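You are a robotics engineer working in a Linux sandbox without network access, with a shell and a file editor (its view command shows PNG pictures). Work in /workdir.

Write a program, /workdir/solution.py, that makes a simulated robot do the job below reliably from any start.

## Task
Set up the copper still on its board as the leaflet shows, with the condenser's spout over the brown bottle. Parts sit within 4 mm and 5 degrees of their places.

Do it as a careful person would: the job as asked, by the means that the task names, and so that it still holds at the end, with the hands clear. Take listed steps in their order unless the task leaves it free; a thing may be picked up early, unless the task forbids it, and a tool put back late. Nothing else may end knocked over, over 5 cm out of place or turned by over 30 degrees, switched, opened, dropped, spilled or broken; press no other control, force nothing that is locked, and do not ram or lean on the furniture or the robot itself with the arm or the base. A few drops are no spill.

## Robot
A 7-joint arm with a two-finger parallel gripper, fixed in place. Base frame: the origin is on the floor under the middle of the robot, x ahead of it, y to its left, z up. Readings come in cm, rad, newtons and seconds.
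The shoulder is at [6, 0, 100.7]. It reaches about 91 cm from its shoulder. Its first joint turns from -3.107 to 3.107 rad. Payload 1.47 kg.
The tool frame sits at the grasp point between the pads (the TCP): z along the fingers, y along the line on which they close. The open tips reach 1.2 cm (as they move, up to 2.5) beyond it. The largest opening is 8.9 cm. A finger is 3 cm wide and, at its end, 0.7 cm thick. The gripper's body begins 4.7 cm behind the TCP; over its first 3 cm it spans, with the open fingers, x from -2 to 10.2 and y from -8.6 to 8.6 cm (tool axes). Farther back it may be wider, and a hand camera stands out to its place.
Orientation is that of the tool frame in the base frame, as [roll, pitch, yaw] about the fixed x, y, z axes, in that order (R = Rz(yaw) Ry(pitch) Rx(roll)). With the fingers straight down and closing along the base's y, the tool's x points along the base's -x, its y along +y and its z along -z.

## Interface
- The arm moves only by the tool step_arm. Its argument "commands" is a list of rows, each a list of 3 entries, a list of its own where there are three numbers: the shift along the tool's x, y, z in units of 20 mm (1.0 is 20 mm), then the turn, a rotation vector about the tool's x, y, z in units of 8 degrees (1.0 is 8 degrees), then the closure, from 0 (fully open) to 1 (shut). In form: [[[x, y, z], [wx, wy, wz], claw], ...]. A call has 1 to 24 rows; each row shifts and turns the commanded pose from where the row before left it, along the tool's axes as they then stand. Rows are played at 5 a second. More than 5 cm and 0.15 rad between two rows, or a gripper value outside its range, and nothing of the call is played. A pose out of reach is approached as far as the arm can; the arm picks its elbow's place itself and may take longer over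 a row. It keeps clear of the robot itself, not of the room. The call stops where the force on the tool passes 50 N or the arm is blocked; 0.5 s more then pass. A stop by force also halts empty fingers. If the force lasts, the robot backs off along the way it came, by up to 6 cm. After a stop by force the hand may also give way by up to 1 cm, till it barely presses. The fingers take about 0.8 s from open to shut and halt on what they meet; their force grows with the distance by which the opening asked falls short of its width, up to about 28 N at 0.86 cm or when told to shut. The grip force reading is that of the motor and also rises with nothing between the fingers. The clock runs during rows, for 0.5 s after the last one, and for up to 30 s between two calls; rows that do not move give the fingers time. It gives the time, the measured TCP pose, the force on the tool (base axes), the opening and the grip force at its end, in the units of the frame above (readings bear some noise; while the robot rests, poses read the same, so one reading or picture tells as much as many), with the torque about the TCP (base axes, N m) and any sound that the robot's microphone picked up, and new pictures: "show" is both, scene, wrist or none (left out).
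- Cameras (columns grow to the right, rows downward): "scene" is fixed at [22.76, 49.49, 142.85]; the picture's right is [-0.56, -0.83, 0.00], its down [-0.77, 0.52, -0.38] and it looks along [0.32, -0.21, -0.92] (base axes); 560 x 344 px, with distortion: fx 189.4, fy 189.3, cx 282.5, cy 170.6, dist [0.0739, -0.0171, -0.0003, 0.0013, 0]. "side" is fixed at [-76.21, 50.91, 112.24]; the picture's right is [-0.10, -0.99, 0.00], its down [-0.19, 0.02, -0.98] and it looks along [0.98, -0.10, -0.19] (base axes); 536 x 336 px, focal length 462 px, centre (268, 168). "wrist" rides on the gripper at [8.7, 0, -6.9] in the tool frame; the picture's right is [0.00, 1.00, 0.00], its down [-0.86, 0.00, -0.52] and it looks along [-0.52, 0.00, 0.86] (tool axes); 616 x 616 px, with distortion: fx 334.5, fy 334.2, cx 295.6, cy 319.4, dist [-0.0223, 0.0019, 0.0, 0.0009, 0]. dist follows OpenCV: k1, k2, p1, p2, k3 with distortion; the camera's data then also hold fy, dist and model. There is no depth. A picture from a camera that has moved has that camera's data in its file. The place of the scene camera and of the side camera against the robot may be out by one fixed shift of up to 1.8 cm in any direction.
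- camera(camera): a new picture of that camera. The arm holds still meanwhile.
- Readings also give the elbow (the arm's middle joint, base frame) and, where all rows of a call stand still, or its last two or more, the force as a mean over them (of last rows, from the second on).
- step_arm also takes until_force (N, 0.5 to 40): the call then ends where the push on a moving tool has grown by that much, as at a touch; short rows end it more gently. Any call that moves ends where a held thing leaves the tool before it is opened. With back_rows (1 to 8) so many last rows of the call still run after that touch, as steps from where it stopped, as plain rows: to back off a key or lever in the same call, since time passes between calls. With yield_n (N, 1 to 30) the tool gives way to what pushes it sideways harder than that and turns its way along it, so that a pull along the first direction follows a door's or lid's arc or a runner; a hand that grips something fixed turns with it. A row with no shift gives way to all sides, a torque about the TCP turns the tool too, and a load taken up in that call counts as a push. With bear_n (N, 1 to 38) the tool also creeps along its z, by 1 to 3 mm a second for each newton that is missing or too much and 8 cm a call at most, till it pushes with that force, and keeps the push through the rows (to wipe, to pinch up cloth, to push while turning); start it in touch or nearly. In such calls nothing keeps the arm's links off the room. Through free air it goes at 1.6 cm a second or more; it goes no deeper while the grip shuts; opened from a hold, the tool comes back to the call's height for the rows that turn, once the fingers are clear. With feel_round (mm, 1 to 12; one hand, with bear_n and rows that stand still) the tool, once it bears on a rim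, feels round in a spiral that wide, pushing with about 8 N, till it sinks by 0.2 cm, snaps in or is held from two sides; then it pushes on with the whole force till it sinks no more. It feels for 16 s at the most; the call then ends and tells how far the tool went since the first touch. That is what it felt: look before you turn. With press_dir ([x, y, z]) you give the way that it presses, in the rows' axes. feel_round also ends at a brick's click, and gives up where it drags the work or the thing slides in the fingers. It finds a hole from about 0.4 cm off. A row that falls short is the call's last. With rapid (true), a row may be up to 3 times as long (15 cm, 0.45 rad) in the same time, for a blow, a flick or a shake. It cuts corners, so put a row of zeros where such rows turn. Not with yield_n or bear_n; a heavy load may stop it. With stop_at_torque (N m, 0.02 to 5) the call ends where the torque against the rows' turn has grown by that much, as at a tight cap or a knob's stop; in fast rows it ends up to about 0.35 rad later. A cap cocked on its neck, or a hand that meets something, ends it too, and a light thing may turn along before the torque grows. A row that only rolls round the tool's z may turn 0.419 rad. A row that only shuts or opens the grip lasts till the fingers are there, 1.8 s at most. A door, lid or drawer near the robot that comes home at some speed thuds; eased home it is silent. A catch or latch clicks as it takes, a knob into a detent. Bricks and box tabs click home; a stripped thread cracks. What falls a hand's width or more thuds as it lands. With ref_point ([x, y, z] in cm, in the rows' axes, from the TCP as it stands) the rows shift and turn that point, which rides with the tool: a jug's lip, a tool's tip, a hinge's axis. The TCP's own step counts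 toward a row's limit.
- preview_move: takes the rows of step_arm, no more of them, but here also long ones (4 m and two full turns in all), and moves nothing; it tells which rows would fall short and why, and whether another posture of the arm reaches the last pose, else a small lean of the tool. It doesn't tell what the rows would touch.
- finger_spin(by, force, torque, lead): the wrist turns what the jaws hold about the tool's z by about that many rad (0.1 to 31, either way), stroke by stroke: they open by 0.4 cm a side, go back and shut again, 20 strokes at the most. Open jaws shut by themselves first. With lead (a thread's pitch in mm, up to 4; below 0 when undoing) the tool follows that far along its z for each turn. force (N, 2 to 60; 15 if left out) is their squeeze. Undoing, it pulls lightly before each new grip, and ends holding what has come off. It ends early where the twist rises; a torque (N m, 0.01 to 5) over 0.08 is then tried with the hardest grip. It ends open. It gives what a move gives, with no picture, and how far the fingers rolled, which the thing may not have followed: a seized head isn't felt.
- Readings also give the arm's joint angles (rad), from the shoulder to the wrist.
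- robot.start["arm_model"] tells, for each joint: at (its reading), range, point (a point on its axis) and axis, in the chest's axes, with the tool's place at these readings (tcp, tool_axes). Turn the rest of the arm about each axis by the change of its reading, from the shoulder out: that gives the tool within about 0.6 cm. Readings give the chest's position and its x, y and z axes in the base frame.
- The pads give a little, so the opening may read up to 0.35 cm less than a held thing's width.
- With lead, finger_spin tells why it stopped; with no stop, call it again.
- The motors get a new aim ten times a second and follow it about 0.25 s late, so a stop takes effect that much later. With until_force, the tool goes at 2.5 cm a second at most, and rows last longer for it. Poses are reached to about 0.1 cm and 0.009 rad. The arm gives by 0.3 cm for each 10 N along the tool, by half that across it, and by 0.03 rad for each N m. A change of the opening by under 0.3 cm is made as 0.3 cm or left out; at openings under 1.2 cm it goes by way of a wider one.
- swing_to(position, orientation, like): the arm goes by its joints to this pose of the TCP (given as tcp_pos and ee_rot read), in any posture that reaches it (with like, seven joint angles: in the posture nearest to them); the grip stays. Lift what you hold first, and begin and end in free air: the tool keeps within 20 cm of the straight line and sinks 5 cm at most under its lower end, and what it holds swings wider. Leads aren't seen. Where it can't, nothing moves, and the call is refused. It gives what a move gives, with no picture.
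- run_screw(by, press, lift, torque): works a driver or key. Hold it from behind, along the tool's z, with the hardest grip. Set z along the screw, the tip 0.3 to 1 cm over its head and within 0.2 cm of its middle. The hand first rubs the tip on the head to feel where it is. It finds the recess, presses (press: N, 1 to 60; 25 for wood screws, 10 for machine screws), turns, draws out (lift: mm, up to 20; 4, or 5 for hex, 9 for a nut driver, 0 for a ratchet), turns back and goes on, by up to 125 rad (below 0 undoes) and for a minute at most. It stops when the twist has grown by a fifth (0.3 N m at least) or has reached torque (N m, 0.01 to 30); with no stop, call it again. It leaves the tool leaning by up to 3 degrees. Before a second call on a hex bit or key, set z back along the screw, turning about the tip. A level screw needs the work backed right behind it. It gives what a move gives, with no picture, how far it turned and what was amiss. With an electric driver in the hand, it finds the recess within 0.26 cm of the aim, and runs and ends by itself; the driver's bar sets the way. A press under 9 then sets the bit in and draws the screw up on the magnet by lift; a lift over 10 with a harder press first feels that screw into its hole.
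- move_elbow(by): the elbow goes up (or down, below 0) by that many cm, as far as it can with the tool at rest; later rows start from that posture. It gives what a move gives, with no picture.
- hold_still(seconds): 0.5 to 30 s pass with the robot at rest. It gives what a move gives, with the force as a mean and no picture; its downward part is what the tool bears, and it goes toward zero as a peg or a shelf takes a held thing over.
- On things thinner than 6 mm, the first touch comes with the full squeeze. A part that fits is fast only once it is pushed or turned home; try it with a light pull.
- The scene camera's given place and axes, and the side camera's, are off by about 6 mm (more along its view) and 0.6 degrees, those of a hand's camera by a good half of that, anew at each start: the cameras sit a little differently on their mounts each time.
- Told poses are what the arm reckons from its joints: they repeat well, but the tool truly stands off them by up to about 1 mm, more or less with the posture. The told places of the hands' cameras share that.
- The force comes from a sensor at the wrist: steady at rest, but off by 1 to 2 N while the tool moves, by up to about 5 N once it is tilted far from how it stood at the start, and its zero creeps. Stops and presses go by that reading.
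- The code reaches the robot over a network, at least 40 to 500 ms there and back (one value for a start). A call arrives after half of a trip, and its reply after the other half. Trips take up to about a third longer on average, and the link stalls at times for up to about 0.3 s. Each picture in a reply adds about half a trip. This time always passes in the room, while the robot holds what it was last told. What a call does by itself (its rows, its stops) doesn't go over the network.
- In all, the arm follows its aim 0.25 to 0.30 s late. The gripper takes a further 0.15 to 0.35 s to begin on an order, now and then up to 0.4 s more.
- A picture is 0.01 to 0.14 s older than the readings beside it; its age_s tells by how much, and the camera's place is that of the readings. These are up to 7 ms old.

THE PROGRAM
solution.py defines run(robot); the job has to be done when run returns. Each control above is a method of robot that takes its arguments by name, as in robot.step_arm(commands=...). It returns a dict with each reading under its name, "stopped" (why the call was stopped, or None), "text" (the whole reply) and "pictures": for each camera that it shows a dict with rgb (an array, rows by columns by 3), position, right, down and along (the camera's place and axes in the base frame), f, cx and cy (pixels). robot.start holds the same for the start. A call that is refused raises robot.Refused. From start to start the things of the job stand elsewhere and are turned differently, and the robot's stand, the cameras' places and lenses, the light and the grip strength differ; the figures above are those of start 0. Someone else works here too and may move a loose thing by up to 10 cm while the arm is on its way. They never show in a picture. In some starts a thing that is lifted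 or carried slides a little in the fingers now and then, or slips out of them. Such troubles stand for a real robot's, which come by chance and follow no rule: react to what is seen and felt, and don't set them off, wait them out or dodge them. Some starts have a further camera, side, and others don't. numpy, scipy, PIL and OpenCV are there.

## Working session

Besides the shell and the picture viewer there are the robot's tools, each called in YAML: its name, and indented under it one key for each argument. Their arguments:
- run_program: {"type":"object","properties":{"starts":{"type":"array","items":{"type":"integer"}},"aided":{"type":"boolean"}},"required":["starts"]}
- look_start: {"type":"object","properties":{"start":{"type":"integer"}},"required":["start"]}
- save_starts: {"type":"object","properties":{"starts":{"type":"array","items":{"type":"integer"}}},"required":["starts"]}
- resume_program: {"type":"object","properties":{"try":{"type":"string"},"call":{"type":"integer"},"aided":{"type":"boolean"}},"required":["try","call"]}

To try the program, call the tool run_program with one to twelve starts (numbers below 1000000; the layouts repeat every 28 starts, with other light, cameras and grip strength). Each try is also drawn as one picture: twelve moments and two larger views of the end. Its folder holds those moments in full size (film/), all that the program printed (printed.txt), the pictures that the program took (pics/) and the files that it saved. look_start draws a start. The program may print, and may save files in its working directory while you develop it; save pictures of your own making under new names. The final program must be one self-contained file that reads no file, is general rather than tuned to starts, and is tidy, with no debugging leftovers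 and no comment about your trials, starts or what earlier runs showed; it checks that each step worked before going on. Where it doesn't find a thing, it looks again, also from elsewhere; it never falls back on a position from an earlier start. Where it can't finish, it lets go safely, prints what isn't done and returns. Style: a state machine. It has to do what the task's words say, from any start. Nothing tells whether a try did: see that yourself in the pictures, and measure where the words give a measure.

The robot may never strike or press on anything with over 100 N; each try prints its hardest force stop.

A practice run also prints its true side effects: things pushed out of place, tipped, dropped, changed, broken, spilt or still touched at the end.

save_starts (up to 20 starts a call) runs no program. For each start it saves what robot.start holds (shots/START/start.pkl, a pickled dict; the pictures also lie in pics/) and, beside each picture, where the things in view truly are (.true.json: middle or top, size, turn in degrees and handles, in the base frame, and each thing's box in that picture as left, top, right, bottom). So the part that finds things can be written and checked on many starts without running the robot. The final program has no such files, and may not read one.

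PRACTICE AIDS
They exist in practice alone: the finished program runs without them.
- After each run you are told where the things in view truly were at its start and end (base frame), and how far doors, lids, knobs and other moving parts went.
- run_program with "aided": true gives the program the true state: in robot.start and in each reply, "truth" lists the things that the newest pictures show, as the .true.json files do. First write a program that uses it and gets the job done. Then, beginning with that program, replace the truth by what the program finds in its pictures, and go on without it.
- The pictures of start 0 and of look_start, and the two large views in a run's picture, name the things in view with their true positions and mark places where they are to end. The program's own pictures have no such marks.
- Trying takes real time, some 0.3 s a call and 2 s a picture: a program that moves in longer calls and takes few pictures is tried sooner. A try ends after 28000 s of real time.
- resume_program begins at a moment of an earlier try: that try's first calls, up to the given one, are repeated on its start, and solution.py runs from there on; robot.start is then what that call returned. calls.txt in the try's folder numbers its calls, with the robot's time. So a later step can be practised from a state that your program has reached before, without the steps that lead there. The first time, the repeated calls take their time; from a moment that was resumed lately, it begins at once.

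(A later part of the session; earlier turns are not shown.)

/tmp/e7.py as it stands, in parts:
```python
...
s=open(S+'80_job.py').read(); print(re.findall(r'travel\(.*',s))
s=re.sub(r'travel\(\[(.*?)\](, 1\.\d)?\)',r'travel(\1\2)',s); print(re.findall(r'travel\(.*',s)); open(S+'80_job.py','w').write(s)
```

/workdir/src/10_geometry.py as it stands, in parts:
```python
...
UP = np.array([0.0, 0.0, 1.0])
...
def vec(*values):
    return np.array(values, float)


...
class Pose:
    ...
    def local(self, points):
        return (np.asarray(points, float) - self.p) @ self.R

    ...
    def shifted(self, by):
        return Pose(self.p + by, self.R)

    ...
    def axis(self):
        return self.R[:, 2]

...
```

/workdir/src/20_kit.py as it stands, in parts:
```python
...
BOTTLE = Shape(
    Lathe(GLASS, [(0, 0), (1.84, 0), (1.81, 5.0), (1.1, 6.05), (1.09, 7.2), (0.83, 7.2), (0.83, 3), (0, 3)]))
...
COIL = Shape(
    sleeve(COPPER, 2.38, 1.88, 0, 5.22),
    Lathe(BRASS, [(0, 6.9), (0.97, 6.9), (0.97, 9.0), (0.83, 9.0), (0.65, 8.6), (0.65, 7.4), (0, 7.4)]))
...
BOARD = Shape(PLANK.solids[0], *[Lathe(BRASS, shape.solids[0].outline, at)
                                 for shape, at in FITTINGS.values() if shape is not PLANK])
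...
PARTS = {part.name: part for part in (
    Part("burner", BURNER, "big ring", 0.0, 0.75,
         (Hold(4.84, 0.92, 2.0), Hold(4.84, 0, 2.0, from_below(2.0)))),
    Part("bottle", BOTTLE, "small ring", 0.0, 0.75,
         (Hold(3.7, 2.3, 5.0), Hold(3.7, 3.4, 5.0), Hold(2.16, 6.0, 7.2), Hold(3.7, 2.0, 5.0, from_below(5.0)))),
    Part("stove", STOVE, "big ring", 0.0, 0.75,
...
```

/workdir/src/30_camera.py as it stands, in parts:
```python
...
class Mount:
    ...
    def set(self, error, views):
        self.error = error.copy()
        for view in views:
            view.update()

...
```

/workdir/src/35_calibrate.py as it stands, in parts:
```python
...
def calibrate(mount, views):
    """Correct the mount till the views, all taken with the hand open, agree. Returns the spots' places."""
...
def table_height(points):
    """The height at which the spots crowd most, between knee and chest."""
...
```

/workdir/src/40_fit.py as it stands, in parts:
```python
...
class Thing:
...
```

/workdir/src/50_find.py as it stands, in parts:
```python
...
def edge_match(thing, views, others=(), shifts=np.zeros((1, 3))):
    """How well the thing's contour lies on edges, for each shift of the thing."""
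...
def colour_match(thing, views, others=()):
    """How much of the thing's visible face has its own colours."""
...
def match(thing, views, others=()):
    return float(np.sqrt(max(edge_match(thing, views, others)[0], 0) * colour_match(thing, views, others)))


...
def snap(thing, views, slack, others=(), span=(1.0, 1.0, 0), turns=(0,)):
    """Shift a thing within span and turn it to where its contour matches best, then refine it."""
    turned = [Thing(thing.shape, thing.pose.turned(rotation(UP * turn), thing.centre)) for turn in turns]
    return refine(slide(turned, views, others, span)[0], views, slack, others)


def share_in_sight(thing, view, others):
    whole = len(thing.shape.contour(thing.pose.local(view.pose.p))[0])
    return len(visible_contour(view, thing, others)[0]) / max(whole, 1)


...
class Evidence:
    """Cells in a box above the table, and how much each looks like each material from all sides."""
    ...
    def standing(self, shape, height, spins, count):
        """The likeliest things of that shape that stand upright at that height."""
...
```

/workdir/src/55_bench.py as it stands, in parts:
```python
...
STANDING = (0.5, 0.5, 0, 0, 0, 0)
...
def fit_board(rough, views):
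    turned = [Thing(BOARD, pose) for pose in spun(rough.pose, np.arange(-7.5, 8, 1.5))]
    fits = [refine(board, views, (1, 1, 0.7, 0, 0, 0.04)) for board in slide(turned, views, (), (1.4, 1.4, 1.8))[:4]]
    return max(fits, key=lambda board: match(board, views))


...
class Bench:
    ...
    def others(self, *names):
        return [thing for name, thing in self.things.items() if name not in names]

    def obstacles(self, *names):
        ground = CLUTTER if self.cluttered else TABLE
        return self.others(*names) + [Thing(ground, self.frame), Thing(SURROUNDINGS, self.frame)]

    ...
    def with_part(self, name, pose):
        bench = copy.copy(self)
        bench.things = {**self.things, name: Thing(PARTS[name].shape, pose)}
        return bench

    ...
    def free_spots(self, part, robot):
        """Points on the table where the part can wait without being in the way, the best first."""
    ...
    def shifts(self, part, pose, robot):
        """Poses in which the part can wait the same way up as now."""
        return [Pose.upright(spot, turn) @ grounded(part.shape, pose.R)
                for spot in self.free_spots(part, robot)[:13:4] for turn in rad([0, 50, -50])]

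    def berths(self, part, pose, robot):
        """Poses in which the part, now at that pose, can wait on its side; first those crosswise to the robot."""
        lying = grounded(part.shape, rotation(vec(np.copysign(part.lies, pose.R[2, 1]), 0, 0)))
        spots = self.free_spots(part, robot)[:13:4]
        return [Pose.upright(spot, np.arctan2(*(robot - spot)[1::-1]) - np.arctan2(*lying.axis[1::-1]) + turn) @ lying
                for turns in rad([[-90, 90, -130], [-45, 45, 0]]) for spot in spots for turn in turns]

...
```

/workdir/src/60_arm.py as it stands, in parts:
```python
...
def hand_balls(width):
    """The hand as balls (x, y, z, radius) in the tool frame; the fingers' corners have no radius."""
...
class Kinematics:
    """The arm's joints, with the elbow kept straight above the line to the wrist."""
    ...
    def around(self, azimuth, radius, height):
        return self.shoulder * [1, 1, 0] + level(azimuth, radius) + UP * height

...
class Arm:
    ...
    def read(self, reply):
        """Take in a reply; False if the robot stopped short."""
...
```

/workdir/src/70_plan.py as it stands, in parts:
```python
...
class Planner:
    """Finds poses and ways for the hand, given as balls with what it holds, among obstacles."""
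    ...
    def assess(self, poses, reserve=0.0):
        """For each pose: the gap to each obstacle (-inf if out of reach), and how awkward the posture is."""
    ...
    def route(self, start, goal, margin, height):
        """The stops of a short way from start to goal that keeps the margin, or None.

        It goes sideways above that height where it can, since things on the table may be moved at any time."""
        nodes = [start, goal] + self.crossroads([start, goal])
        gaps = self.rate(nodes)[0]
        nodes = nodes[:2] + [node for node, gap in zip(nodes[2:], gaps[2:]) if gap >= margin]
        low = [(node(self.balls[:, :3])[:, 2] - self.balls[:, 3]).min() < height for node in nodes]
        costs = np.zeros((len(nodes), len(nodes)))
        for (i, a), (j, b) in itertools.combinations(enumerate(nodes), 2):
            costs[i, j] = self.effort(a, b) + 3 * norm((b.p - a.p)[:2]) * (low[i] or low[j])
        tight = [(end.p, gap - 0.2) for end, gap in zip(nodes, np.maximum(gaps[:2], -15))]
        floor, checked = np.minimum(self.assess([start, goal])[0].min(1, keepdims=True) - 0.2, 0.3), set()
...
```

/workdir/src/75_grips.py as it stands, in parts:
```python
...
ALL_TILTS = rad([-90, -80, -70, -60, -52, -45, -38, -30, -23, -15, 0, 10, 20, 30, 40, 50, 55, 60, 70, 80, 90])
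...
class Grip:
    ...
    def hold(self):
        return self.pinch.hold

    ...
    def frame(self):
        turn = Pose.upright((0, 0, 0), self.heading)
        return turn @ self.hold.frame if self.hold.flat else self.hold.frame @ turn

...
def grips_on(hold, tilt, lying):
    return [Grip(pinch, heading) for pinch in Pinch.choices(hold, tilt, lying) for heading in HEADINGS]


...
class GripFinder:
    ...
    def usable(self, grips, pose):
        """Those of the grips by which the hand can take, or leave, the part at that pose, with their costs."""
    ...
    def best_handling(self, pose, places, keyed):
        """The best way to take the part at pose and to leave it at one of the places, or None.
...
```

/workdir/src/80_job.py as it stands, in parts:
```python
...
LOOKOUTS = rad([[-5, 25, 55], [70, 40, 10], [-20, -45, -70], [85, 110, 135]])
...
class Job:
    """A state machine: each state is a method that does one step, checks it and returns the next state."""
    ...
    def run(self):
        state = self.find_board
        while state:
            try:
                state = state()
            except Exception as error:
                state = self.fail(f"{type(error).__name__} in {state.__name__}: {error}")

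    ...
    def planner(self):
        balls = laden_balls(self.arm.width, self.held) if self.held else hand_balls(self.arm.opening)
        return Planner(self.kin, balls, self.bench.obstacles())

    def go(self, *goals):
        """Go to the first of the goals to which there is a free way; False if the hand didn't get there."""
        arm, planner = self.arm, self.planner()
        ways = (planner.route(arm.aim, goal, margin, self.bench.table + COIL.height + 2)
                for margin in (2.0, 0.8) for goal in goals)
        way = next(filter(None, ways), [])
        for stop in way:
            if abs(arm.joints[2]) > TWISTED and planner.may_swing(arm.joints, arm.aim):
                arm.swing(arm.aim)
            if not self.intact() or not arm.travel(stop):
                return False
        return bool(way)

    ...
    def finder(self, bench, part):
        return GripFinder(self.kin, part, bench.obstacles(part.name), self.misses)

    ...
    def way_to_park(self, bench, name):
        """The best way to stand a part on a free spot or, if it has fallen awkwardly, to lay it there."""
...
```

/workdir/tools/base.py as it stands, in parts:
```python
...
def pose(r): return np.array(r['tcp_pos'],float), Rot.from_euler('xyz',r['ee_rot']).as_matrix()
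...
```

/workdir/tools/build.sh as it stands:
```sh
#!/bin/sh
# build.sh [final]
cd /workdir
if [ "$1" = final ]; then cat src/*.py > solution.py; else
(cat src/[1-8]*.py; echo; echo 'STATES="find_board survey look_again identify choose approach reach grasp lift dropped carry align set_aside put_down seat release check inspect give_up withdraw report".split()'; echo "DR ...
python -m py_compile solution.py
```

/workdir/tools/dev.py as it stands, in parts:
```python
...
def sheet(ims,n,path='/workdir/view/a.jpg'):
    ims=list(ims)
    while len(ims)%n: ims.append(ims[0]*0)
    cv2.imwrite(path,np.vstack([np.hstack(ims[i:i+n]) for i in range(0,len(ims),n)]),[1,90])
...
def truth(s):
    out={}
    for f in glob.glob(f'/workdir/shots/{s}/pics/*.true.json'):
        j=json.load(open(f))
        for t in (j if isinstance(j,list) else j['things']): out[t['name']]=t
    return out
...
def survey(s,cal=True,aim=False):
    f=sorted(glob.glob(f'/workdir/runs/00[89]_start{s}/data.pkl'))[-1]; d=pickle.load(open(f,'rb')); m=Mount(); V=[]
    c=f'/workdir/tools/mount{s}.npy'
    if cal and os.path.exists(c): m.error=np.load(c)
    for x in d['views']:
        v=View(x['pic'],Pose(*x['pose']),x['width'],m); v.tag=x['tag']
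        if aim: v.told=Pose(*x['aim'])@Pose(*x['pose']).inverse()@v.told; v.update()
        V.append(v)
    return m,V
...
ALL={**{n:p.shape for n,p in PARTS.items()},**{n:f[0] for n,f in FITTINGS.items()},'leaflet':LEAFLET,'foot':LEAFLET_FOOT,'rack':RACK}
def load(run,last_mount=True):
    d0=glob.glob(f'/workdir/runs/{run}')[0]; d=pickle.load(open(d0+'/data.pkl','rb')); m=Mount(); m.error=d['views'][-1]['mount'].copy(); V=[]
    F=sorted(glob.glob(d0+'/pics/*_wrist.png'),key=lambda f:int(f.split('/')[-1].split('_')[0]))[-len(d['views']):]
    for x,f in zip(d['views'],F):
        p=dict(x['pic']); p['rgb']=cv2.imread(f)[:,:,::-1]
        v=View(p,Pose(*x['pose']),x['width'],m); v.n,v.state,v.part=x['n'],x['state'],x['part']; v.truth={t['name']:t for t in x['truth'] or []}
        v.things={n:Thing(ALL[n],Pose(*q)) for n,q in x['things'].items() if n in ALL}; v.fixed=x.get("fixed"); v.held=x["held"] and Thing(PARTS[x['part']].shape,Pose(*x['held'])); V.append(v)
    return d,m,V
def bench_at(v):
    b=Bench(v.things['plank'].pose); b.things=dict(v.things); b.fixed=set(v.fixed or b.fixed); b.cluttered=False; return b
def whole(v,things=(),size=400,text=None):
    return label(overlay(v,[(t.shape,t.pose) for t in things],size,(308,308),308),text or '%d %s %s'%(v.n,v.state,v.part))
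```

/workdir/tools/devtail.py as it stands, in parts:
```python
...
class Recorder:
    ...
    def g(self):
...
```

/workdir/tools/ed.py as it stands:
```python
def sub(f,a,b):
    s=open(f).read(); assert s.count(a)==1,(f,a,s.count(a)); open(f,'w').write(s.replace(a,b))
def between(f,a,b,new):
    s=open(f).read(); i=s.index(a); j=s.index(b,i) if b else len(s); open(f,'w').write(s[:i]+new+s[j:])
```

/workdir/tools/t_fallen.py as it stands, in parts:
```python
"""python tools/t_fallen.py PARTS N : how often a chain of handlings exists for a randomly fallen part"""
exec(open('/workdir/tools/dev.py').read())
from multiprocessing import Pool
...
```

```bash
cd /workdir; cat > /tmp/e5.py <<'EOF'
exec(open('/workdir/tools/ed.py').read())
sub('src/80_job.py','''        ways = (planner.route(arm.aim, goal, margin, self.bench.table + COIL.height + 2)
                for margin in (2.0, 0.8) for goal in goals)
''','''        height = self.bench.table + (0 if self.held else COIL.height + 2)  # an empty hand passes over the parts
        ways = (planner.route(arm.aim, goal, margin, height) for margin in (2.0, 0.8) for goal in goals)
''')
sub('src/70_plan.py','''        """The stops of a short way from start to goal that keeps the margin, or None.

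        It goes sideways above that height where it can, since things on the table may be moved at any time."""
''','''        """The stops of a short way from start to goal that keeps the margin and, mostly, that height; or None."""
''')
EOF
python /tmp/e5.py; cat > /tmp/d19.py <<'EOF'
exec(open('/workdir/tools/dev.py').read())
d,m,V=load('026_start26'); V=[v for v in V if v.state=='find_board']; print(len(V))
kin=Kinematics(d['start']); vs=V[:3]; m.error[:]=0; m.set(m.error,vs)
pts=calibrate(m,vs); h=table_height(pts); print(len(pts),h,np.histogram(pts[:,2],bins=np.arange(60,100,2))[0])
b=d['things']['plank']; print(b[0])
evidence = Evidence(vs, Pose(kin.around(LOOKOUTS[0][1],45,0) * [1, 1, 0] + vec(-60, -60, h)), (120, 120, 11.5), 0.9)
for r in evidence.standing(BOARD,0,60,3):
    f=fit_board(r,vs); print(r.pose.p,np.degrees(r.pose.yaw),f.pose.p,np.degrees(f.pose.yaw),match(f,vs))
T=Thing(BOARD,Pose(*b)); print('true',match(T,vs),edge_match(T,vs),colour_match(T,vs))
sheet([whole(v,[T],360) for v in vs],3)
EOF
OMP_NUM_THREADS=1 python /tmp/d19.py
```

```text
6
61 72.67577076911105 [ 0  0  1  1  1  1 10  7  4  2  5  2  1  0  2  1  2  6  0]
[41.61 41.1  72.94]
[41.68 40.93 72.68] 42.0 [41.67 41.19 72.86] 44.950335721165494 0.5290775858937021
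[47.08 34.63 72.68] -144.00000000000003 [47.1  34.84 72.87] -143.53149053297264 0.2735574480023741
[43.48 41.83 72.68] 11.999999999999998 [43.91 42.37 72.83] 9.696314765923523 0.2781592021035919
true 0.5196057351307583 [0.4] 0.6721002496713191
```

View /workdir/view/a.jpg

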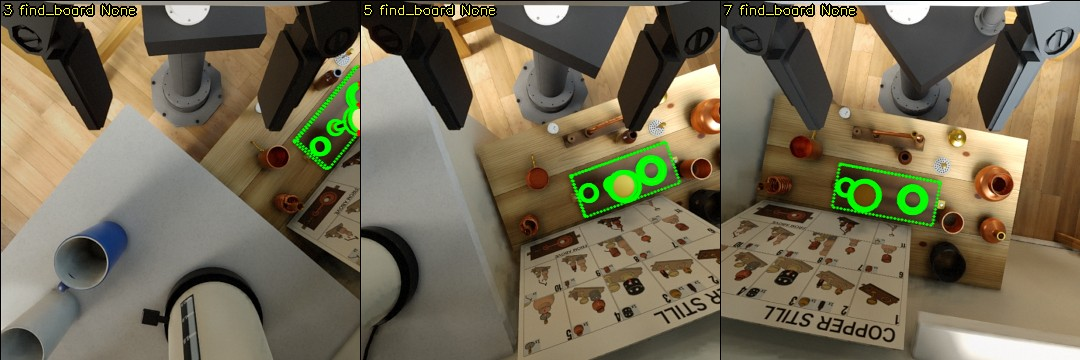

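```bash
cd /workdir; tools/build.sh "any any" 5
```

```text
(no output)
```

run_program:
  starts: [0,1,2,3,20,9]
  aided: true

```text
start 0: the program ran to its end; ended at 892 s after 425 calls; force stops 0; side effects: none; picture: runs/027_start0/film.png
truly, at the start (base frame, cm): spirit burner middle [30.2, 41.1, 75.1], turned 39.0 degrees; stove ring middle [43.6, 64.9, 75.8], turned -58.0 degrees; copper pot middle [23.8, 55.0, 76.9], turned -131.0 degrees; herb sieve middle [38.9, 43.8, 74.8], turned -133.0 degrees; herb column middle [50.6, 71.7, 75.6], turned -47.0 degrees; onion head middle [31.7, 70.7, 76.6], turned 73.0 degrees; receiver bottle middle [46.7, 37.6, 76.6], turned 144.0 degrees; condenser cup middle [65.4, 27.2, 76.3], turned -158.0 degrees; cooling coil middle [61.9, 13.7, 77.5], turned 16.0 degrees; swan neck pipe middle [40.9, 33.8, 79.7], turned -45.0 degrees; dial thermometer middle [56.4, 31.5, 74.9], turned 130.0 degrees
truly, at the end (base frame, cm): spirit burner middle [46.9, 49.8, 76.7], turned 30.0 degrees; stove ring middle [46.9, 49.8, 77.4], turned -108.0 degrees; copper pot middle [47.0, 49.8, 83.3], turned -131.0 degrees; herb sieve middle [47.0, 49.9, 86.8], turned -133.0 degrees; herb column middle [47.0, 49.9, 88.8], turned 16.0 degrees; onion head middle [47.0, 50.0, 94.0], turned 64.0 degrees; receiver bottle middle [59.8, 36.8, 78.2], turned -145.0 degrees; condenser cup middle [56.5, 40.2, 86.0], turned -44.0 degrees; cooling coil middle [55.1, 41.8, 87.6], turned 16.0 degrees; swan neck pipe middle [51.1, 45.9, 96.4], turned -45.0 degrees; dial thermometer middle [48.1, 49.0, 102.1], turned 119.0 degrees
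truly, parts that move: kettle lid turns from 0 (shut) to 82 (open) degrees: -0 at the start, -0 to -0 on the way, -0 at the end; kettle switch turns from 0 (shut) to 14 (open) degrees: 0 at the start, 0 to 0 on the way, 0 at the end
The still is set up.

start 1: the program ran to its end; ended at 286 s after 113 calls; force stops 0; side effects: none; picture: runs/027_start1/film.png
truly, at the start (base frame, cm): spirit burner middle [37.9, 18.3, 75.1], turned 3.0 degrees; stove ring middle [46.7, 28.8, 75.8], turned 91.0 degrees; copper pot middle [33.6, 29.1, 76.9], turned -97.0 degrees; herb sieve middle [39.3, -7.6, 74.8], turned 48.0 degrees; herb column middle [56.8, 16.3, 75.6], turned 151.0 degrees; onion head middle [58.8, 26.1, 76.6], turned -102.0 degrees; receiver bottle middle [47.5, -32.1, 76.6], turned 1.0 degrees; condenser cup middle [36.8, -24.4, 76.3], turned 0.0 degrees; cooling coil middle [48.4, -23.7, 77.5], turned 63.0 degrees; swan neck pipe middle [32.8, -0.1, 79.7], turned -90.0 degrees; dial thermometer middle [41.7, 6.1, 74.8], turned 92.0 degrees; still leaflet middle [61.6, -11.0, 87.5], turned -90.0 degrees
truly, at the end (base frame, cm): spirit burner middle [48.2, 7.0, 76.7], turned 8.0 degrees; stove ring middle [46.7, 28.8, 75.8], turned 91.0 degrees; copper pot middle [33.6, 29.1, 76.9], turned -97.0 degrees; herb sieve middle [39.3, -7.6, 74.8], turned 48.0 degrees; herb column middle [56.8, 16.3, 75.6], turned 151.0 degrees; onion head middle [58.8, 26.1, 76.6], turned -102.0 degrees; receiver bottle middle [48.1, -32.9, 74.9], turned 48.0 degrees; condenser cup middle [36.8, -24.4, 76.3], turned 0.0 degrees; cooling coil middle [48.4, -23.7, 77.5], turned 63.0 degrees; swan neck pipe middle [32.8, -0.1, 79.7], turned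 -90.0 degrees; dial thermometer middle [32.7, -11.1, 75.8], turned 32.0 degrees; still leaflet middle [61.6, -11.0, 87.5], turned -90.0 degrees
truly, parts that move: kettle lid turns from 0 (shut) to 82 (open) degrees: -0 at the start, -0 to -0 on the way, -0 at the end; kettle switch turns from 0 (shut) to 14 (open) degrees: 0 at the start, 0 to 0 on the way, 0 at the end
Not in place: bottle, stove, pot, sieve, column, head, cup, coil, pipe, thermometer. Reason: the hand has no room to take the bottle.

start 2: the program ran to its end; ended at 917 s after 441 calls; force stops 0; side effects: none; picture: runs/027_start2/film.png
truly, at the start (base frame, cm): spirit burner middle [20.3, 43.7, 75.1], turned -63.0 degrees; stove ring middle [22.7, 57.1, 75.8], turned -32.0 degrees; copper pot middle [10.3, 51.4, 76.9], turned -46.0 degrees; herb sieve middle [33.2, 36.4, 74.8], turned 57.0 degrees; herb column middle [37.4, 63.2, 75.6], turned 118.0 degrees; onion head middle [28.3, 71.9, 76.6], turned 166.0 degrees; receiver bottle middle [43.2, 15.2, 76.6], turned -107.0 degrees; condenser cup middle [47.8, 25.3, 76.3], turned 57.0 degrees; cooling coil middle [61.2, 24.1, 77.5], turned -51.0 degrees; swan neck pipe middle [30.3, 30.2, 79.7], turned -45.0 degrees; dial thermometer middle [32.1, 21.7, 74.8], turned 13.0 degrees; still leaflet middle [57.1, 44.0, 87.5], turned -45.0 degrees
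truly, at the end (base frame, cm): spirit burner middle [36.3, 46.2, 76.7], turned -62.0 degrees; stove ring middle [36.3, 46.3, 77.4], turned -32.0 degrees; copper pot middle [36.3, 46.2, 83.3], turned -46.0 degrees; herb sieve middle [36.3, 46.2, 86.8], turned 57.0 degrees; herb column middle [36.3, 46.2, 88.8], turned 167.0 degrees; onion head middle [36.3, 46.3, 94.0], turned 146.0 degrees; receiver bottle middle [49.1, 33.4, 78.2], turned -26.0 degrees; condenser cup middle [45.9, 36.7, 86.0], turned -44.0 degrees; cooling coil middle [44.3, 38.1, 87.6], turned -40.0 degrees; swan neck pipe middle [40.3, 42.2, 96.4], turned -45.0 degrees; dial thermometer middle [37.3, 45.2, 102.1], turned 18.0 degrees
truly, parts that move: kettle lid turns from 0 (shut) to 82 (open) degrees: -0 at the start, -0 to -0 on the way, -0 at the end; kettle switch turns from 0 (shut) to 14 (open) degrees: 0 at the start, 0 to 0 on the way, 0 at the end
The still is set up.

start 3: the program ran to its end; ended at 1173 s after 468 calls; force stops 0; side effects: none; picture: runs/027_start3/film.png
truly, at the start (base frame, cm): spirit burner middle [37.5, 16.6, 75.1], turned 176.0 degrees; stove ring middle [49.6, 33.7, 75.8], turned -84.0 degrees; copper pot middle [36.3, 34.8, 76.9], turned 16.0 degrees; herb sieve middle [45.4, 23.4, 74.8], turned -48.0 degrees; herb column middle [65.1, 19.0, 75.6], turned -160.0 degrees; onion head middle [61.5, 31.8, 76.6], turned -124.0 degrees; receiver bottle middle [37.9, -28.3, 76.6], turned 149.0 degrees; condenser cup middle [41.3, -8.7, 76.3], turned 70.0 degrees; cooling coil middle [53.2, -18.4, 77.5], turned 41.0 degrees; swan neck pipe middle [37.8, 4.9, 79.7], turned -90.0 degrees; dial thermometer middle [56.8, -10.0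, 74.5], turned -118.0 degrees; still leaflet middle [67.7, -8.0, 87.5], turned -90.0 degrees
truly, at the end (base frame, cm): spirit burner middle [53.3, 12.0, 76.7], turned -178.0 degrees; stove ring middle [53.3, 12.1, 77.4], turned -84.0 degrees; copper pot middle [53.4, 12.1, 83.3], turned 7.0 degrees; herb sieve middle [53.4, 12.2, 86.8], turned -9.0 degrees; herb column middle [53.4, 12.0, 88.8], turned -145.0 degrees; onion head middle [53.3, 12.0, 94.0], turned -144.0 degrees; receiver bottle middle [53.2, -6.1, 78.2], turned 9.0 degrees; condenser cup middle [53.4, -1.5, 86.0], turned -90.0 degrees; cooling coil middle [53.5, 0.6, 87.6], turned 39.0 degrees; swan neck pipe middle [53.4, 6.3, 96.4], turned -89.0 degrees; dial thermometer middle [42.9, -23.3, 74.8], turned 8.0 degrees; still leaflet middle [67.7, -8.0, 87.5], turned -90.0 degrees
truly, parts that move: kettle lid turns from 0 (shut) to 82 (open) degrees: -0 at the start, -0 to -0 on the way, -0 at the end; kettle switch turns from 0 (shut) to 14 (open) degrees: 0 at the start, 0 to 0 on the way, 0 at the end
Not in place: coil, pipe, thermometer. Reason: the coil is nowhere to be seen.

start 20: the program ran to its end; ended at 988 s after 427 calls; force stops 0; side effects: still neck on the floor; picture: runs/027_start20/film.png
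truly, at the start (base frame, cm): spirit burner middle [10.8, 40.1, 75.1], turned -41.0 degrees; stove ring middle [10.8, 61.6, 75.8], turned 33.0 degrees; copper pot middle [5.7, 49.7, 76.9], turned -39.0 degrees; herb sieve middle [16.7, 44.7, 74.8], turned -134.0 degrees; herb column middle [29.3, 60.6, 75.6], turned 163.0 degrees; onion head middle [20.1, 73.1, 76.6], turned 14.0 degrees; receiver bottle middle [36.2, 26.7, 76.6], turned 69.0 degrees; condenser cup middle [45.8, 13.1, 76.3], turned 96.0 degrees; cooling coil middle [50.1, 28.4, 77.5], turned -30.0 degrees; swan neck pipe middle [23.2, 30.2, 79.7], turned -45.0 degrees; dial thermometer middle [30.2, 36.3, 74.9], turned -86.0 degrees; still leaflet middle [53.4, 42.2, 87.5], turned -47.0 degrees
truly, at the end (base frame, cm): spirit burner middle [29.2, 46.2, 76.7], turned -41.0 degrees; stove ring middle [29.3, 46.3, 77.4], turned 39.0 degrees; copper pot middle [29.2, 46.2, 83.3], turned -38.0 degrees; herb sieve middle [29.3, 46.2, 86.8], turned -134.0 degrees; herb column middle [29.2, 46.1, 88.8], turned 173.0 degrees; onion head middle [29.1, 46.2, 94.0], turned -2.0 degrees; receiver bottle middle [42.0, 33.3, 78.2], turned -6.0 degrees; condenser cup middle [38.9, 36.5, 86.0], turned -46.0 degrees; cooling coil middle [37.5, 38.0, 87.6], turned -30.0 degrees; swan neck pipe middle [21.6, 14.0, 2.9], turned -78.0 degrees; dial thermometer middle [2.8, 51.5, 74.5], turned 91.0 degrees; still leaflet middle [53.4, 42.2, 87.5], turned -47.0 degrees
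truly, parts that move: kettle lid turns from 0 (shut) to 82 (open) degrees: -0 at the start, -0 to -0 on the way, -0 at the end; kettle switch turns from 0 (shut) to 14 (open) degrees: 0 at the start, 0 to 0 on the way, 0 at the end
Not in place: pipe, thermometer. Reason: the pipe is nowhere to be seen.

start 9: the program ran to its end; ended at 275 s after 134 calls; force stops 0; side effects: still bottle broken; picture: runs/027_start9/film.png
truly, at the start (base frame, cm): spirit burner middle [17.6, 40.6, 75.1], turned -111.0 degrees; stove ring middle [15.1, 58.5, 75.8], turned -156.0 degrees; copper pot middle [9.1, 47.2, 76.9], turned -45.0 degrees; herb sieve middle [24.7, 52.7, 74.8], turned -78.0 degrees; herb column middle [34.4, 58.5, 75.6], turned -75.0 degrees; onion head middle [25.2, 65.6, 76.6], turned -40.0 degrees; receiver bottle middle [39.9, 21.4, 76.6], turned 80.0 degrees; condenser cup middle [49.6, 11.1, 76.3], turned 127.0 degrees; cooling coil middle [54.0, 23.2, 77.5], turned -91.0 degrees; swan neck pipe middle [26.8, 26.7, 79.7], turned -45.0 degrees; dial thermometer middle [31.8, 31.7, 74.8], turned 144.0 degrees; still leaflet middle [57.2, 38.2, 87.5], turned -44.0 degrees
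truly, at the end (base frame, cm): spirit burner middle [32.7, 42.7, 76.7], turned -121.0 degrees; stove ring middle [15.1, 58.5, 75.8], turned -156.0 degrees; copper pot middle [9.1, 47.2, 76.9], turned -45.0 degrees; herb sieve middle [24.7, 52.7, 74.8], turned -78.0 degrees; herb column middle [34.4, 58.5, 75.6], turned -75.0 degrees; onion head middle [25.2, 65.6, 76.6], turned -40.0 degrees; receiver bottle middle [-287.0, 632.4, -6003.5], turned 100.0 degrees; condenser cup middle [49.6, 11.1, 76.3], turned 127.0 degrees; cooling coil middle [54.0, 23.2, 77.5], turned -91.0 degrees; swan neck pipe middle [26.8, 26.7, 79.7], turned -45.0 degrees; dial thermometer middle [31.8, 31.7, 74.8], turned 144.0 degrees; still leaflet middle [57.2, 38.2, 87.5], turned -44.0 degrees
truly, parts that move: kettle lid turns from 0 (shut) to 82 (open) degrees: -0 at the start, -0 to -0 on the way, -0 at the end; kettle switch turns from 0 (shut) to 14 (open) degrees: 0 at the start, 0 to 0 on the way, 0 at the end
Not in place: bottle, stove, pot, sieve, column, head, cup, coil, pipe, thermometer. Reason: the bottle is nowhere to be seen.
```

```bash
cd /workdir; python tools/brief.py 027 22
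```

```text
== 027_start0 calls 425 t 892 swings 19 The still is set up.
23  identify>choose missing [] fallen [('thermometer', 39)]
#157 off [  4.19  21.61 -18.81] F [0.7 0.1 0.5] w 7.28 foot 7.51 | / FORCED DROP column left the tool
176 column identify>choose missing [] fallen [('thermometer', 39), ('column', 89)]
176 column choose>approach column PARK>90 h4 t0 hand [130.   7.   1.]
#194 until 4.0 off [ 0.06 -0.01  1.13] F [0.1 0.3 0.1] w 5.17 foot 2.95 | touch
204 column check>choose column lean 89 err [ 2.43 -0.8   4.15] tilt 90 yaw -178 at [-13.79  21.51   2.98]
204 column choose>approach column PARK>0 h0 t-60 hand [-17.  29.  -6.]
#223 until 4.0 off [0.05 0.02 1.13] F [-0.9 -0.2  0.8] w 5.56 foot 0.13 | touch
234 column check>choose column lean 0 err [ 0.    0.11 -0.03] tilt 0 yaw -80 at [-16.97  28.97   0.  ]
#294 off [-0.01 -0.03 -9.38] F [-0.4  0.4  0.5] w 7.4 foot 3.91 | / FORCED DROP cup left the tool
304 cup identify>choose missing [] fallen [('thermometer', 39)]
409 thermometer align>seat refit [-0.18 -0.01  0.32] thermometer lean 0 err [-0.06  0.15 -0.19] tilt 2 yaw -79
== 027_start1 calls 113 t 286 swings 13 Not in place: bottle, stove, pot, sieve, column, head, cup, coil, pipe, thermometer. Reason: the hand has no room to take the bottle.
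24 thermometer choose>approach thermometer PARK>0 h0 t0 hand [10.  0. -0.]
#65 off [ 0.05 -0.02 -0.09] F [-0.1 -0.5  0.4] w 6.48 foot 8.26 | / FORCED DROP burner left the tool
#88 off [ 0.48 -0.3  -0.68] F [-0.3 -0.6  0.5] w 5.32 foot 8.12 | / FORCED DROP bottle left the tool
99 bottle identify>choose missing [] fallen [('bottle', 90)]
99 bottle choose>approach bottle PARK>90 h3 t90 hand [138.  -0.  10.]
111 bottle approach>choose bottle lean 88 err [-2.55  2.33  2.27] tilt 90 yaw -37 at [ -2.78 -30.22   1.57]
111 bottle choose>give_up  the hand has no room to take the bottle
111 bottle give_up>withdraw 
== 027_start2 calls 441 t 916 swings 26 The still is set up.
#58 off [ 0.   -0.12 -0.05] F [-0.2  0.1  0.3] w 5.3 foot 8.80 | / FORCED DROP bottle left the tool
74 bottle identify>choose missing [] fallen [('bottle', 90)]
74 bottle choose>approach bottle PARK>90 h3 t-90 hand [79. -0.  2.]
#91 until 4.0 off [0.01 0.   1.15] F [-0.2  0.2  0.2] w 3.67 foot 2.00 | touch
94 bottle choose>approach bottle PARK>0 h1 t50 hand [ 64. -39.   0.]
#113 until 4.0 off [-0.06 -0.03  1.15] F [-0.6 -0.4  0.8] w 3.67 foot 0.14 | touch
#329 off [ -8.17  -2.44 -12.85] F [ 0.   0.6 -0.1] w 3.16 foot 8.75 | / FORCED DROP pipe left the tool
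338 pipe identify>survey missing ['pipe'] fallen []
358 pipe identify>survey missing ['pipe'] fallen []
378 pipe identify>choose missing [] fallen [('pipe', 17)]
== 027_start3 calls 468 t 1173 swings 35 Not in place: coil, pipe, thermometer. Reason: the coil is nowhere to be seen.
30  identify>choose missing [] fallen [('thermometer', 92)]
30 thermometer choose>approach thermometer PARK>90 h4 t0 hand [-118.  -20.   -2.]
#49 until 4.0 off [ 0.06 -0.02  1.06] F [ 0.1 -0.3  0.2] w 1.16 foot 1.49 | touch
#65 off [-5.74  2.21 -2.07] F [0.2 0.3 0. ] w 3.72 foot 6.28 | the held thing left the tool
75 burner identify>choose missing [] fallen [('thermometer', 92)]
124 bottle seat>release refit [0.06 0.01 0.39] off [-0.04 -0.01  0.  ]
#258 off [  0.08  -0.03 -10.19] F [0.6 0.  0. ] w 7.36 foot 3.51 | / FORCED DROP cup left the tool
269 cup identify>choose missing [] fallen [('thermometer', 92)]
#396 off [ -4.52 -16.18 -22.03] F [0.2 0.6 0. ] w 4.56 foot 11.28 | / FORCED DROP thermometer left the tool
412 thermometer identify>survey missing ['coil', 'pipe'] fallen [('thermometer', 178)]
439 thermometer identify>survey missing ['coil', 'pipe'] fallen [('thermometer', 178)]
467 thermometer identify>choose missing ['coil', 'pipe'] fallen [('thermometer', 178)]
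467 thermometer choose>give_up  the coil is nowhere to be seen
467 thermometer give_up>withdraw 
== 027_start9 calls 134 t 275 swings 16 Not in place: bottle, stove, pot, sieve, column, head, cup, coil, pipe, thermometer. Reason: the bottle is nowhere to be seen.
#39 off [-0.95 -0.01 -0.17] F [0.  0.  0.1] w 6.47 foot 8.18 | / FORCED DROP burner left the tool
#87 off [-1.08 -2.11 -1.51] F [ 0.  -0.1  0.3] w 5.32 foot 6.84 | / FORCED DROP bottle left the tool
96 bottle identify>survey missing ['bottle'] fallen []
115 bottle identify>survey missing ['bottle'] fallen []
132 bottle identify>choose missing ['bottle'] fallen []
132 bottle choose>give_up  the bottle is nowhere to be seen
132 bottle give_up>withdraw 
== 027_start20 calls 426 t 988 swings 31 Not in place: pipe, thermometer. Reason: the pipe is nowhere to be seen.
27  identify>choose missing [] fallen [('thermometer', 40)]
95 stove align>seat refit [-0.29 -0.03  1.02] stove lean 0 err [-0.   -0.11  0.03] tilt 0 yaw 6
#115 off [-16.06   8.62  -6.29] F [-0.2  0.1  0.3] w 7.32 foot 6.91 | / FORCED DROP pot left the tool
124 pot identify>choose missing [] fallen [('thermometer', 40)]
151 thermometer choose>approach thermometer PARK>90 h0 t50 hand [48. 10.  3.]
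159 thermometer approach>choose thermometer lean 36 err [-0.54 -0.9   1.28] tilt 37 yaw 149 at [-7.33 -0.51  0.43]
255 cup align>seat refit [-0.08 -0.06  0.33] cup lean 1 err [-0.1   0.14  0.2 ] tilt 2 yaw 1
#305 off [ -6.67  -1.92 -10.34] F [0.4 0.  0.3] w 3.17 foot 11.26 | / FORCED DROP pipe left the tool
315 pipe identify>choose missing [] fallen [('thermometer', 174), ('pipe', 90)]
315 thermometer choose>approach thermometer PARK>90 h5 t80 hand [-33.  75.  -7.]
REFUSED swing_to it found no way there; nothing moved
326 thermometer approach>choose thermometer lean 177 err [-0.02  0.12  3.65] tilt 180 yaw -148 at [-9.48  5.79  3.7 ]
326 thermometer choose>approach thermometer PARK>90 h5 t-38 hand [142. -41.   1.]
#347 until 4.0 off [-0.02  0.    1.6 ] F [0.6 0.3 1. ] w 0.4 foot 2.05 | touch
357 thermometer check>choose thermometer lean 91 err [-1.77 -0.01  1.66] tilt 92 yaw -179 at [-16.09  31.14   1.72]
357 pipe choose>approach pipe PARK>90 h0 t90 hand [90. -0.  1.]
#376 off [-5.93  4.05  3.44] F [ 0.8 -0.3  0.6] w 0.4 foot 6.09 | heard: thud / the held thing left the tool
376 pipe put_down>dropped 
388 pipe identify>survey missing ['pipe'] fallen [('thermometer', 91)]
407 pipe identify>survey missing ['pipe'] fallen [('thermometer', 91)]
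424 pipe identify>choose missing ['pipe'] fallen [('thermometer', 91)]
424 pipe choose>give_up  the pipe is nowhere to be seen
```

```bash
cd /workdir; cat > /tmp/d20.py <<'EOF'
exec(open('/workdir/tools/dev.py').read())
ims=[]
d,m,V=load('027_start9')
for v in V:
    if 84<v.n<97: print(v.n,v.state,v.truth.get('receiver bottle',{}).get('centre')); ims.append(whole(v,[],300))
for c in d['calls']:
    if 84<c['n']<90: print(c['n'],c['state'],c['rows'],c['pose'][0],c['aim'][0],c['extra'][-2:])
print(d['things']['plank'][0])
ims=ims[:4]
d,m,V=load('027_start3')
for v in V:
    if 396<v.n<412:
        b=bench_at(v)
        for n in ('coil','pipe'):
            if n in b.things:
                t=b.things[n]; o=b.others(n); f=snap(t,[v],STANDING,o,(0.5,0.5,0)); print(v.n,n,'share %.2f'%share_in_sight(t,v,o),'match %.2f edge %.2f'%(match(f,[v],o),edge_match(f,[v],o)[0]))
        ims.append(whole(v,[b.things[n] for n in ('coil','pipe') if n in b.things],300))
sheet(ims[:8],4)
EOF
OMP_NUM_THREADS=1 python /tmp/d20.py | cut -c1-200; sed -n '/^ 357/,/^ 377/p' runs/027_start20/log.txt | cut -c1-180
```

```text
92 look_again [-287.0, 632.4, -6003.5]
94 look_again [-287.0, 632.4, -6003.5]
96 look_again [-287.0, 632.4, -6003.5]
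85 lift 3 [39.88 21.41 78.44] [39.88 21.43 78.49] []
86 carry 3 [39.91 21.41 81.51] [39.88 21.43 81.49] []
87 carry 10 [42.15 25.63 84.5 ] [43.23 27.74 86.01] ['mean force: [0.04, -0.05, 0.26]', 'FORCED DROP bottle left the tool']
88 dropped 1 [42.15 25.62 84.51] [42.15 25.63 84.5 ] ['mean force: [0.03, -0.04, 0.19]']
89 look_again 3 [42.08 25.57 86.51] [42.15 25.63 86.5 ] ['heard: crash']
[37.88 37.54 72.97]
401 coil share 0.51 match 0.35 edge 0.26
401 pipe share 0.31 match 0.37 edge 0.21
403 coil share 0.58 match 0.26 edge 0.17
403 pipe share 0.05 match 0.14 edge 0.08
405 coil share 0.84 match 0.19 edge 0.09
405 pipe share 0.23 match 0.23 edge 0.14
 357   787s check     cpu  3.2 -> choose thermometer lean 91 err [-1.77 -0.01  1.66] tilt 92 yaw -179 at [-16.09  31.14   1.72]
 357   787s choose    cpu 18.4 -> approach pipe PARK>90 h0 t90 hand [90. -0.  1.]
    #363 swing [ 0.91 -0.39  0.42] -> [ 1.24 -0.36  0.05]
 367   824s approach  cpu  2.9 -> reach pipe lean 88 err [-0.06 -5.85  0.77] tilt 90 yaw -0 at [-21.57   4.97   0.52]
 370   830s reach     cpu  0.4 -> grasp pipe lean 88 err [-0.06 -5.85  0.74] tilt 90 yaw -0 at [-21.57   4.97   0.5 ]
 372   834s grasp     cpu  0.0 -> lift w 1.56
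 373   836s lift      cpu  0.0 -> put_down 
    #376 step_arm until None off [-5.93  4.05  3.44] F [ 0.8 -0.3  0.6] w 0.4 foot 6.09 | heard: thud / stopped in row 8: the held thing left the tool; the commanded pose is now th
 376   843s put_down  cpu  1.3 -> dropped 
 377   844s dropped   cpu  0.0 -> look_again  missing ['pipe']
```

View /workdir/view/a.jpg

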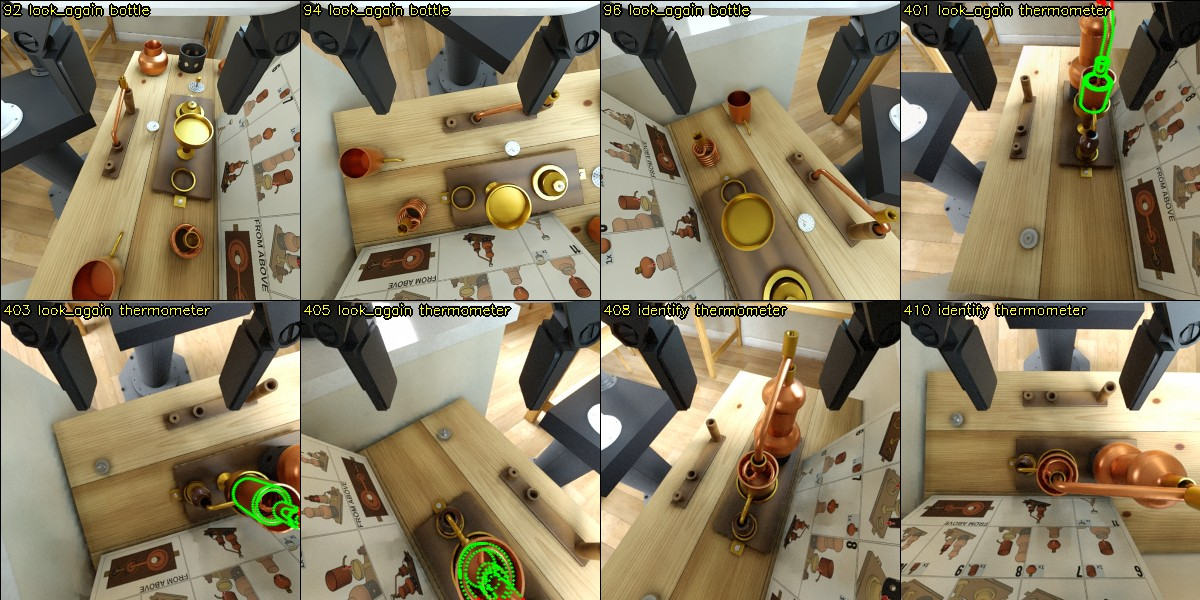

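```bash
cd /workdir; cat > /tmp/d21.py <<'EOF'
exec(open('/workdir/tools/dev.py').read())
for run in sorted(glob.glob('/workdir/runs/02[4-7]*')):
    d=pickle.load(open(run+'/data.pkl','rb')); F=Pose(*d['things']['plank']); out=[]
    for c in d['calls']:
        if c['held']:
            L=F.local(c['pose'][0])
            if L[0]<-19.5 or abs(L[1])>34: out.append('%d:%s(%.0f,%.0f,%.0f)'%(c['n'],c['state'][:3],*L))
    if out: print(run.split('/')[-1],*out[:9])
d,m,V=load('027_start1')
def mk(v):
    b=bench_at(v); job=Job.__new__(Job); job.kin=Kinematics(d['start']); job.bench=b; job.tries=Counter(); job.misses=[]; return job,b
v=V[-1]; job,b=mk(v); b.things={n:Thing(ALL[n],Pose(*q)) for n,q in d['things'].items()}
t=b.things['bottle']; print(v.truth['receiver bottle']); print(t.pose.p,t.pose.axis,t.centre,'low',t.pose(BOTTLE.skin)[:,2].min()-b.table,b.table)
print({n:b.frame.local(x.centre)[:2].round() for n,x in b.things.items() if n in PARTS}, b.frame.local(t.centre), t.pose.axis@b.frame.R)
for dz in (0,0.27):
    b2=b.with_part('bottle',t.pose.shifted(UP*dz)); part=PARTS['bottle']
    for drop in ([],['coil'],['cup'],['coil','cup']):
        b3=copy.copy(b2); b3.things={n:x for n,x in b2.things.items() if n not in drop}
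        grips=[g for hold in part.holds for tilt in ALL_TILTS for g in grips_on(hold,tilt,True)]
        taken=job.finder(b3,part).usable(grips,b3.things['bottle'].pose); print(dz,drop,len(taken),sorted({(part.holds.index(g.hold),round(np.degrees(g.pinch.tilt))) for g in taken}))
sheet([whole(v,[t],400) for v in V[-3:]],3)
EOF
OMP_NUM_THREADS=1 python /tmp/d21.py | cut -c1-300
```

```text
026_start21 64:lif(-3,-34,6)
026_start24 96:lif(1,35,5) 97:car(1,35,19)
026_start26 388:lif(-20,-14,6) 389:car(-20,-14,19)
027_start2 421:lif(-20,-7,5) 422:car(-20,-7,8)
{'name': 'receiver bottle', 'centre': [48.1, -32.9, 74.9], 'size': [3.7, 3.7, 7.2], 'yaw': 48.0, 'tilt': 90, 'foot_top_z': [72.2, 77.5]}
[ 45.55 -30.57  74.47] [ 0.73 -0.68  0.03] [ 48.19 -33.01  74.58] low -0.2638236398780691 72.89816463143441
{'sieve': array([-9., -7.]), 'stove': array([-2., 29.]), 'column': array([ 9., 17.]), 'head': array([11., 26.]), 'pot': array([-15.,  30.]), 'pipe': array([-16.,   0.]), 'coil': array([  0., -23.]), 'cup': array([-12., -24.]), 'thermometer': array([-16., -11.]), 'burner': array([-0.,  7.]), 'bottle'
0 [] 0 []
0 ['coil'] 1 [(3, 90)]
0 ['cup'] 0 []
0 ['coil', 'cup'] 1 [(3, 90)]
0.27 [] 0 []
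0.27 ['coil'] 3 [(3, 80), (3, 90)]
0.27 ['cup'] 0 []
0.27 ['coil', 'cup'] 3 [(3, 80), (3, 90)]
```

View /workdir/view/a.jpg

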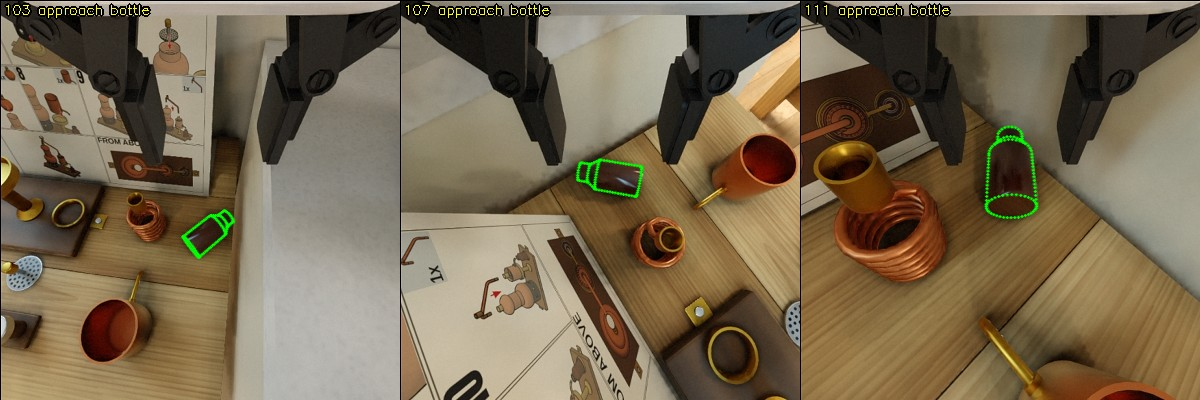

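```bash
cd /workdir; cat > /tmp/d22.py <<'EOF'
exec(open('/workdir/tools/dev.py').read())
d,m,V=load('027_start1')
def mk(v):
    b=bench_at(v); job=Job.__new__(Job); job.kin=Kinematics(d['start']); job.bench=b; job.tries=Counter(); job.misses=[]; return job,b
v=V[-1]; job,b=mk(v); b.things={n:Thing(ALL[n],Pose(*q)) for n,q in d['things'].items()}
part=PARTS['bottle']; robot=job.kin.shoulder
aside=job.way_to_park(b,'coil'); print('aside',aside and (b.frame.local(aside.goal.p),aside.cost))
print('spots coil',[b.frame.local(s)[:2].round() for s in b.free_spots(PARTS['coil'],robot)[:13:4]])
if aside:
    b2=b.with_part('coil',aside.goal); pose=b2.things['bottle'].pose
    print('spots bottle',[b.frame.local(s)[:2].round() for s in b2.free_spots(part,robot)[:13:4]])
    grips=[g for hold in part.holds for tilt in ALL_TILTS for g in grips_on(hold,tilt,True)]
    print(len(job.finder(b2,part).usable(grips,pose)))
    for name,places in (('berths',b2.berths(part,pose,robot)),('shifts',b2.shifts(part,pose,robot))):
        h=job.finder(b2,part).best_handling(pose,places,False); print(name,len(places),h and h.cost)
g=[g for g in job.finder(b.with_part('coil',Pose((0,0,0))),part).usable([g for hold in part.holds for tilt in ALL_TILTS for g in grips_on(hold,tilt,True)],b.things['bottle'].pose)][0]
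H=b.things['bottle'].pose@g.hand; pl=Planner(job.kin,hand_balls(g.hold.opening),b.obstacles('bottle')); names=[n for n in b.things if n!='bottle']+['table','surr']
print({n:round(float(x),2) for n,x in zip(names,pl.assess([H])[0][:,0]) if x<2})
EOF
OMP_NUM_THREADS=1 python /tmp/d22.py | cut -c1-300
```

```text
aside (array([  0.5, -23.5,   0. ]), np.float64(0.01675546857868056))
spots coil [array([  0., -24.]), array([ -2., -21.]), array([-14.,  14.]), array([-17.,  14.])]
spots bottle [array([ -5., -31.]), array([-17.,  16.]), array([ -9., -31.]), array([-12.,  16.])]
0
berths 24 None
shifts 12 None
{'coil': 0.3, 'table': 0.44, 'surr': 0.52}
```

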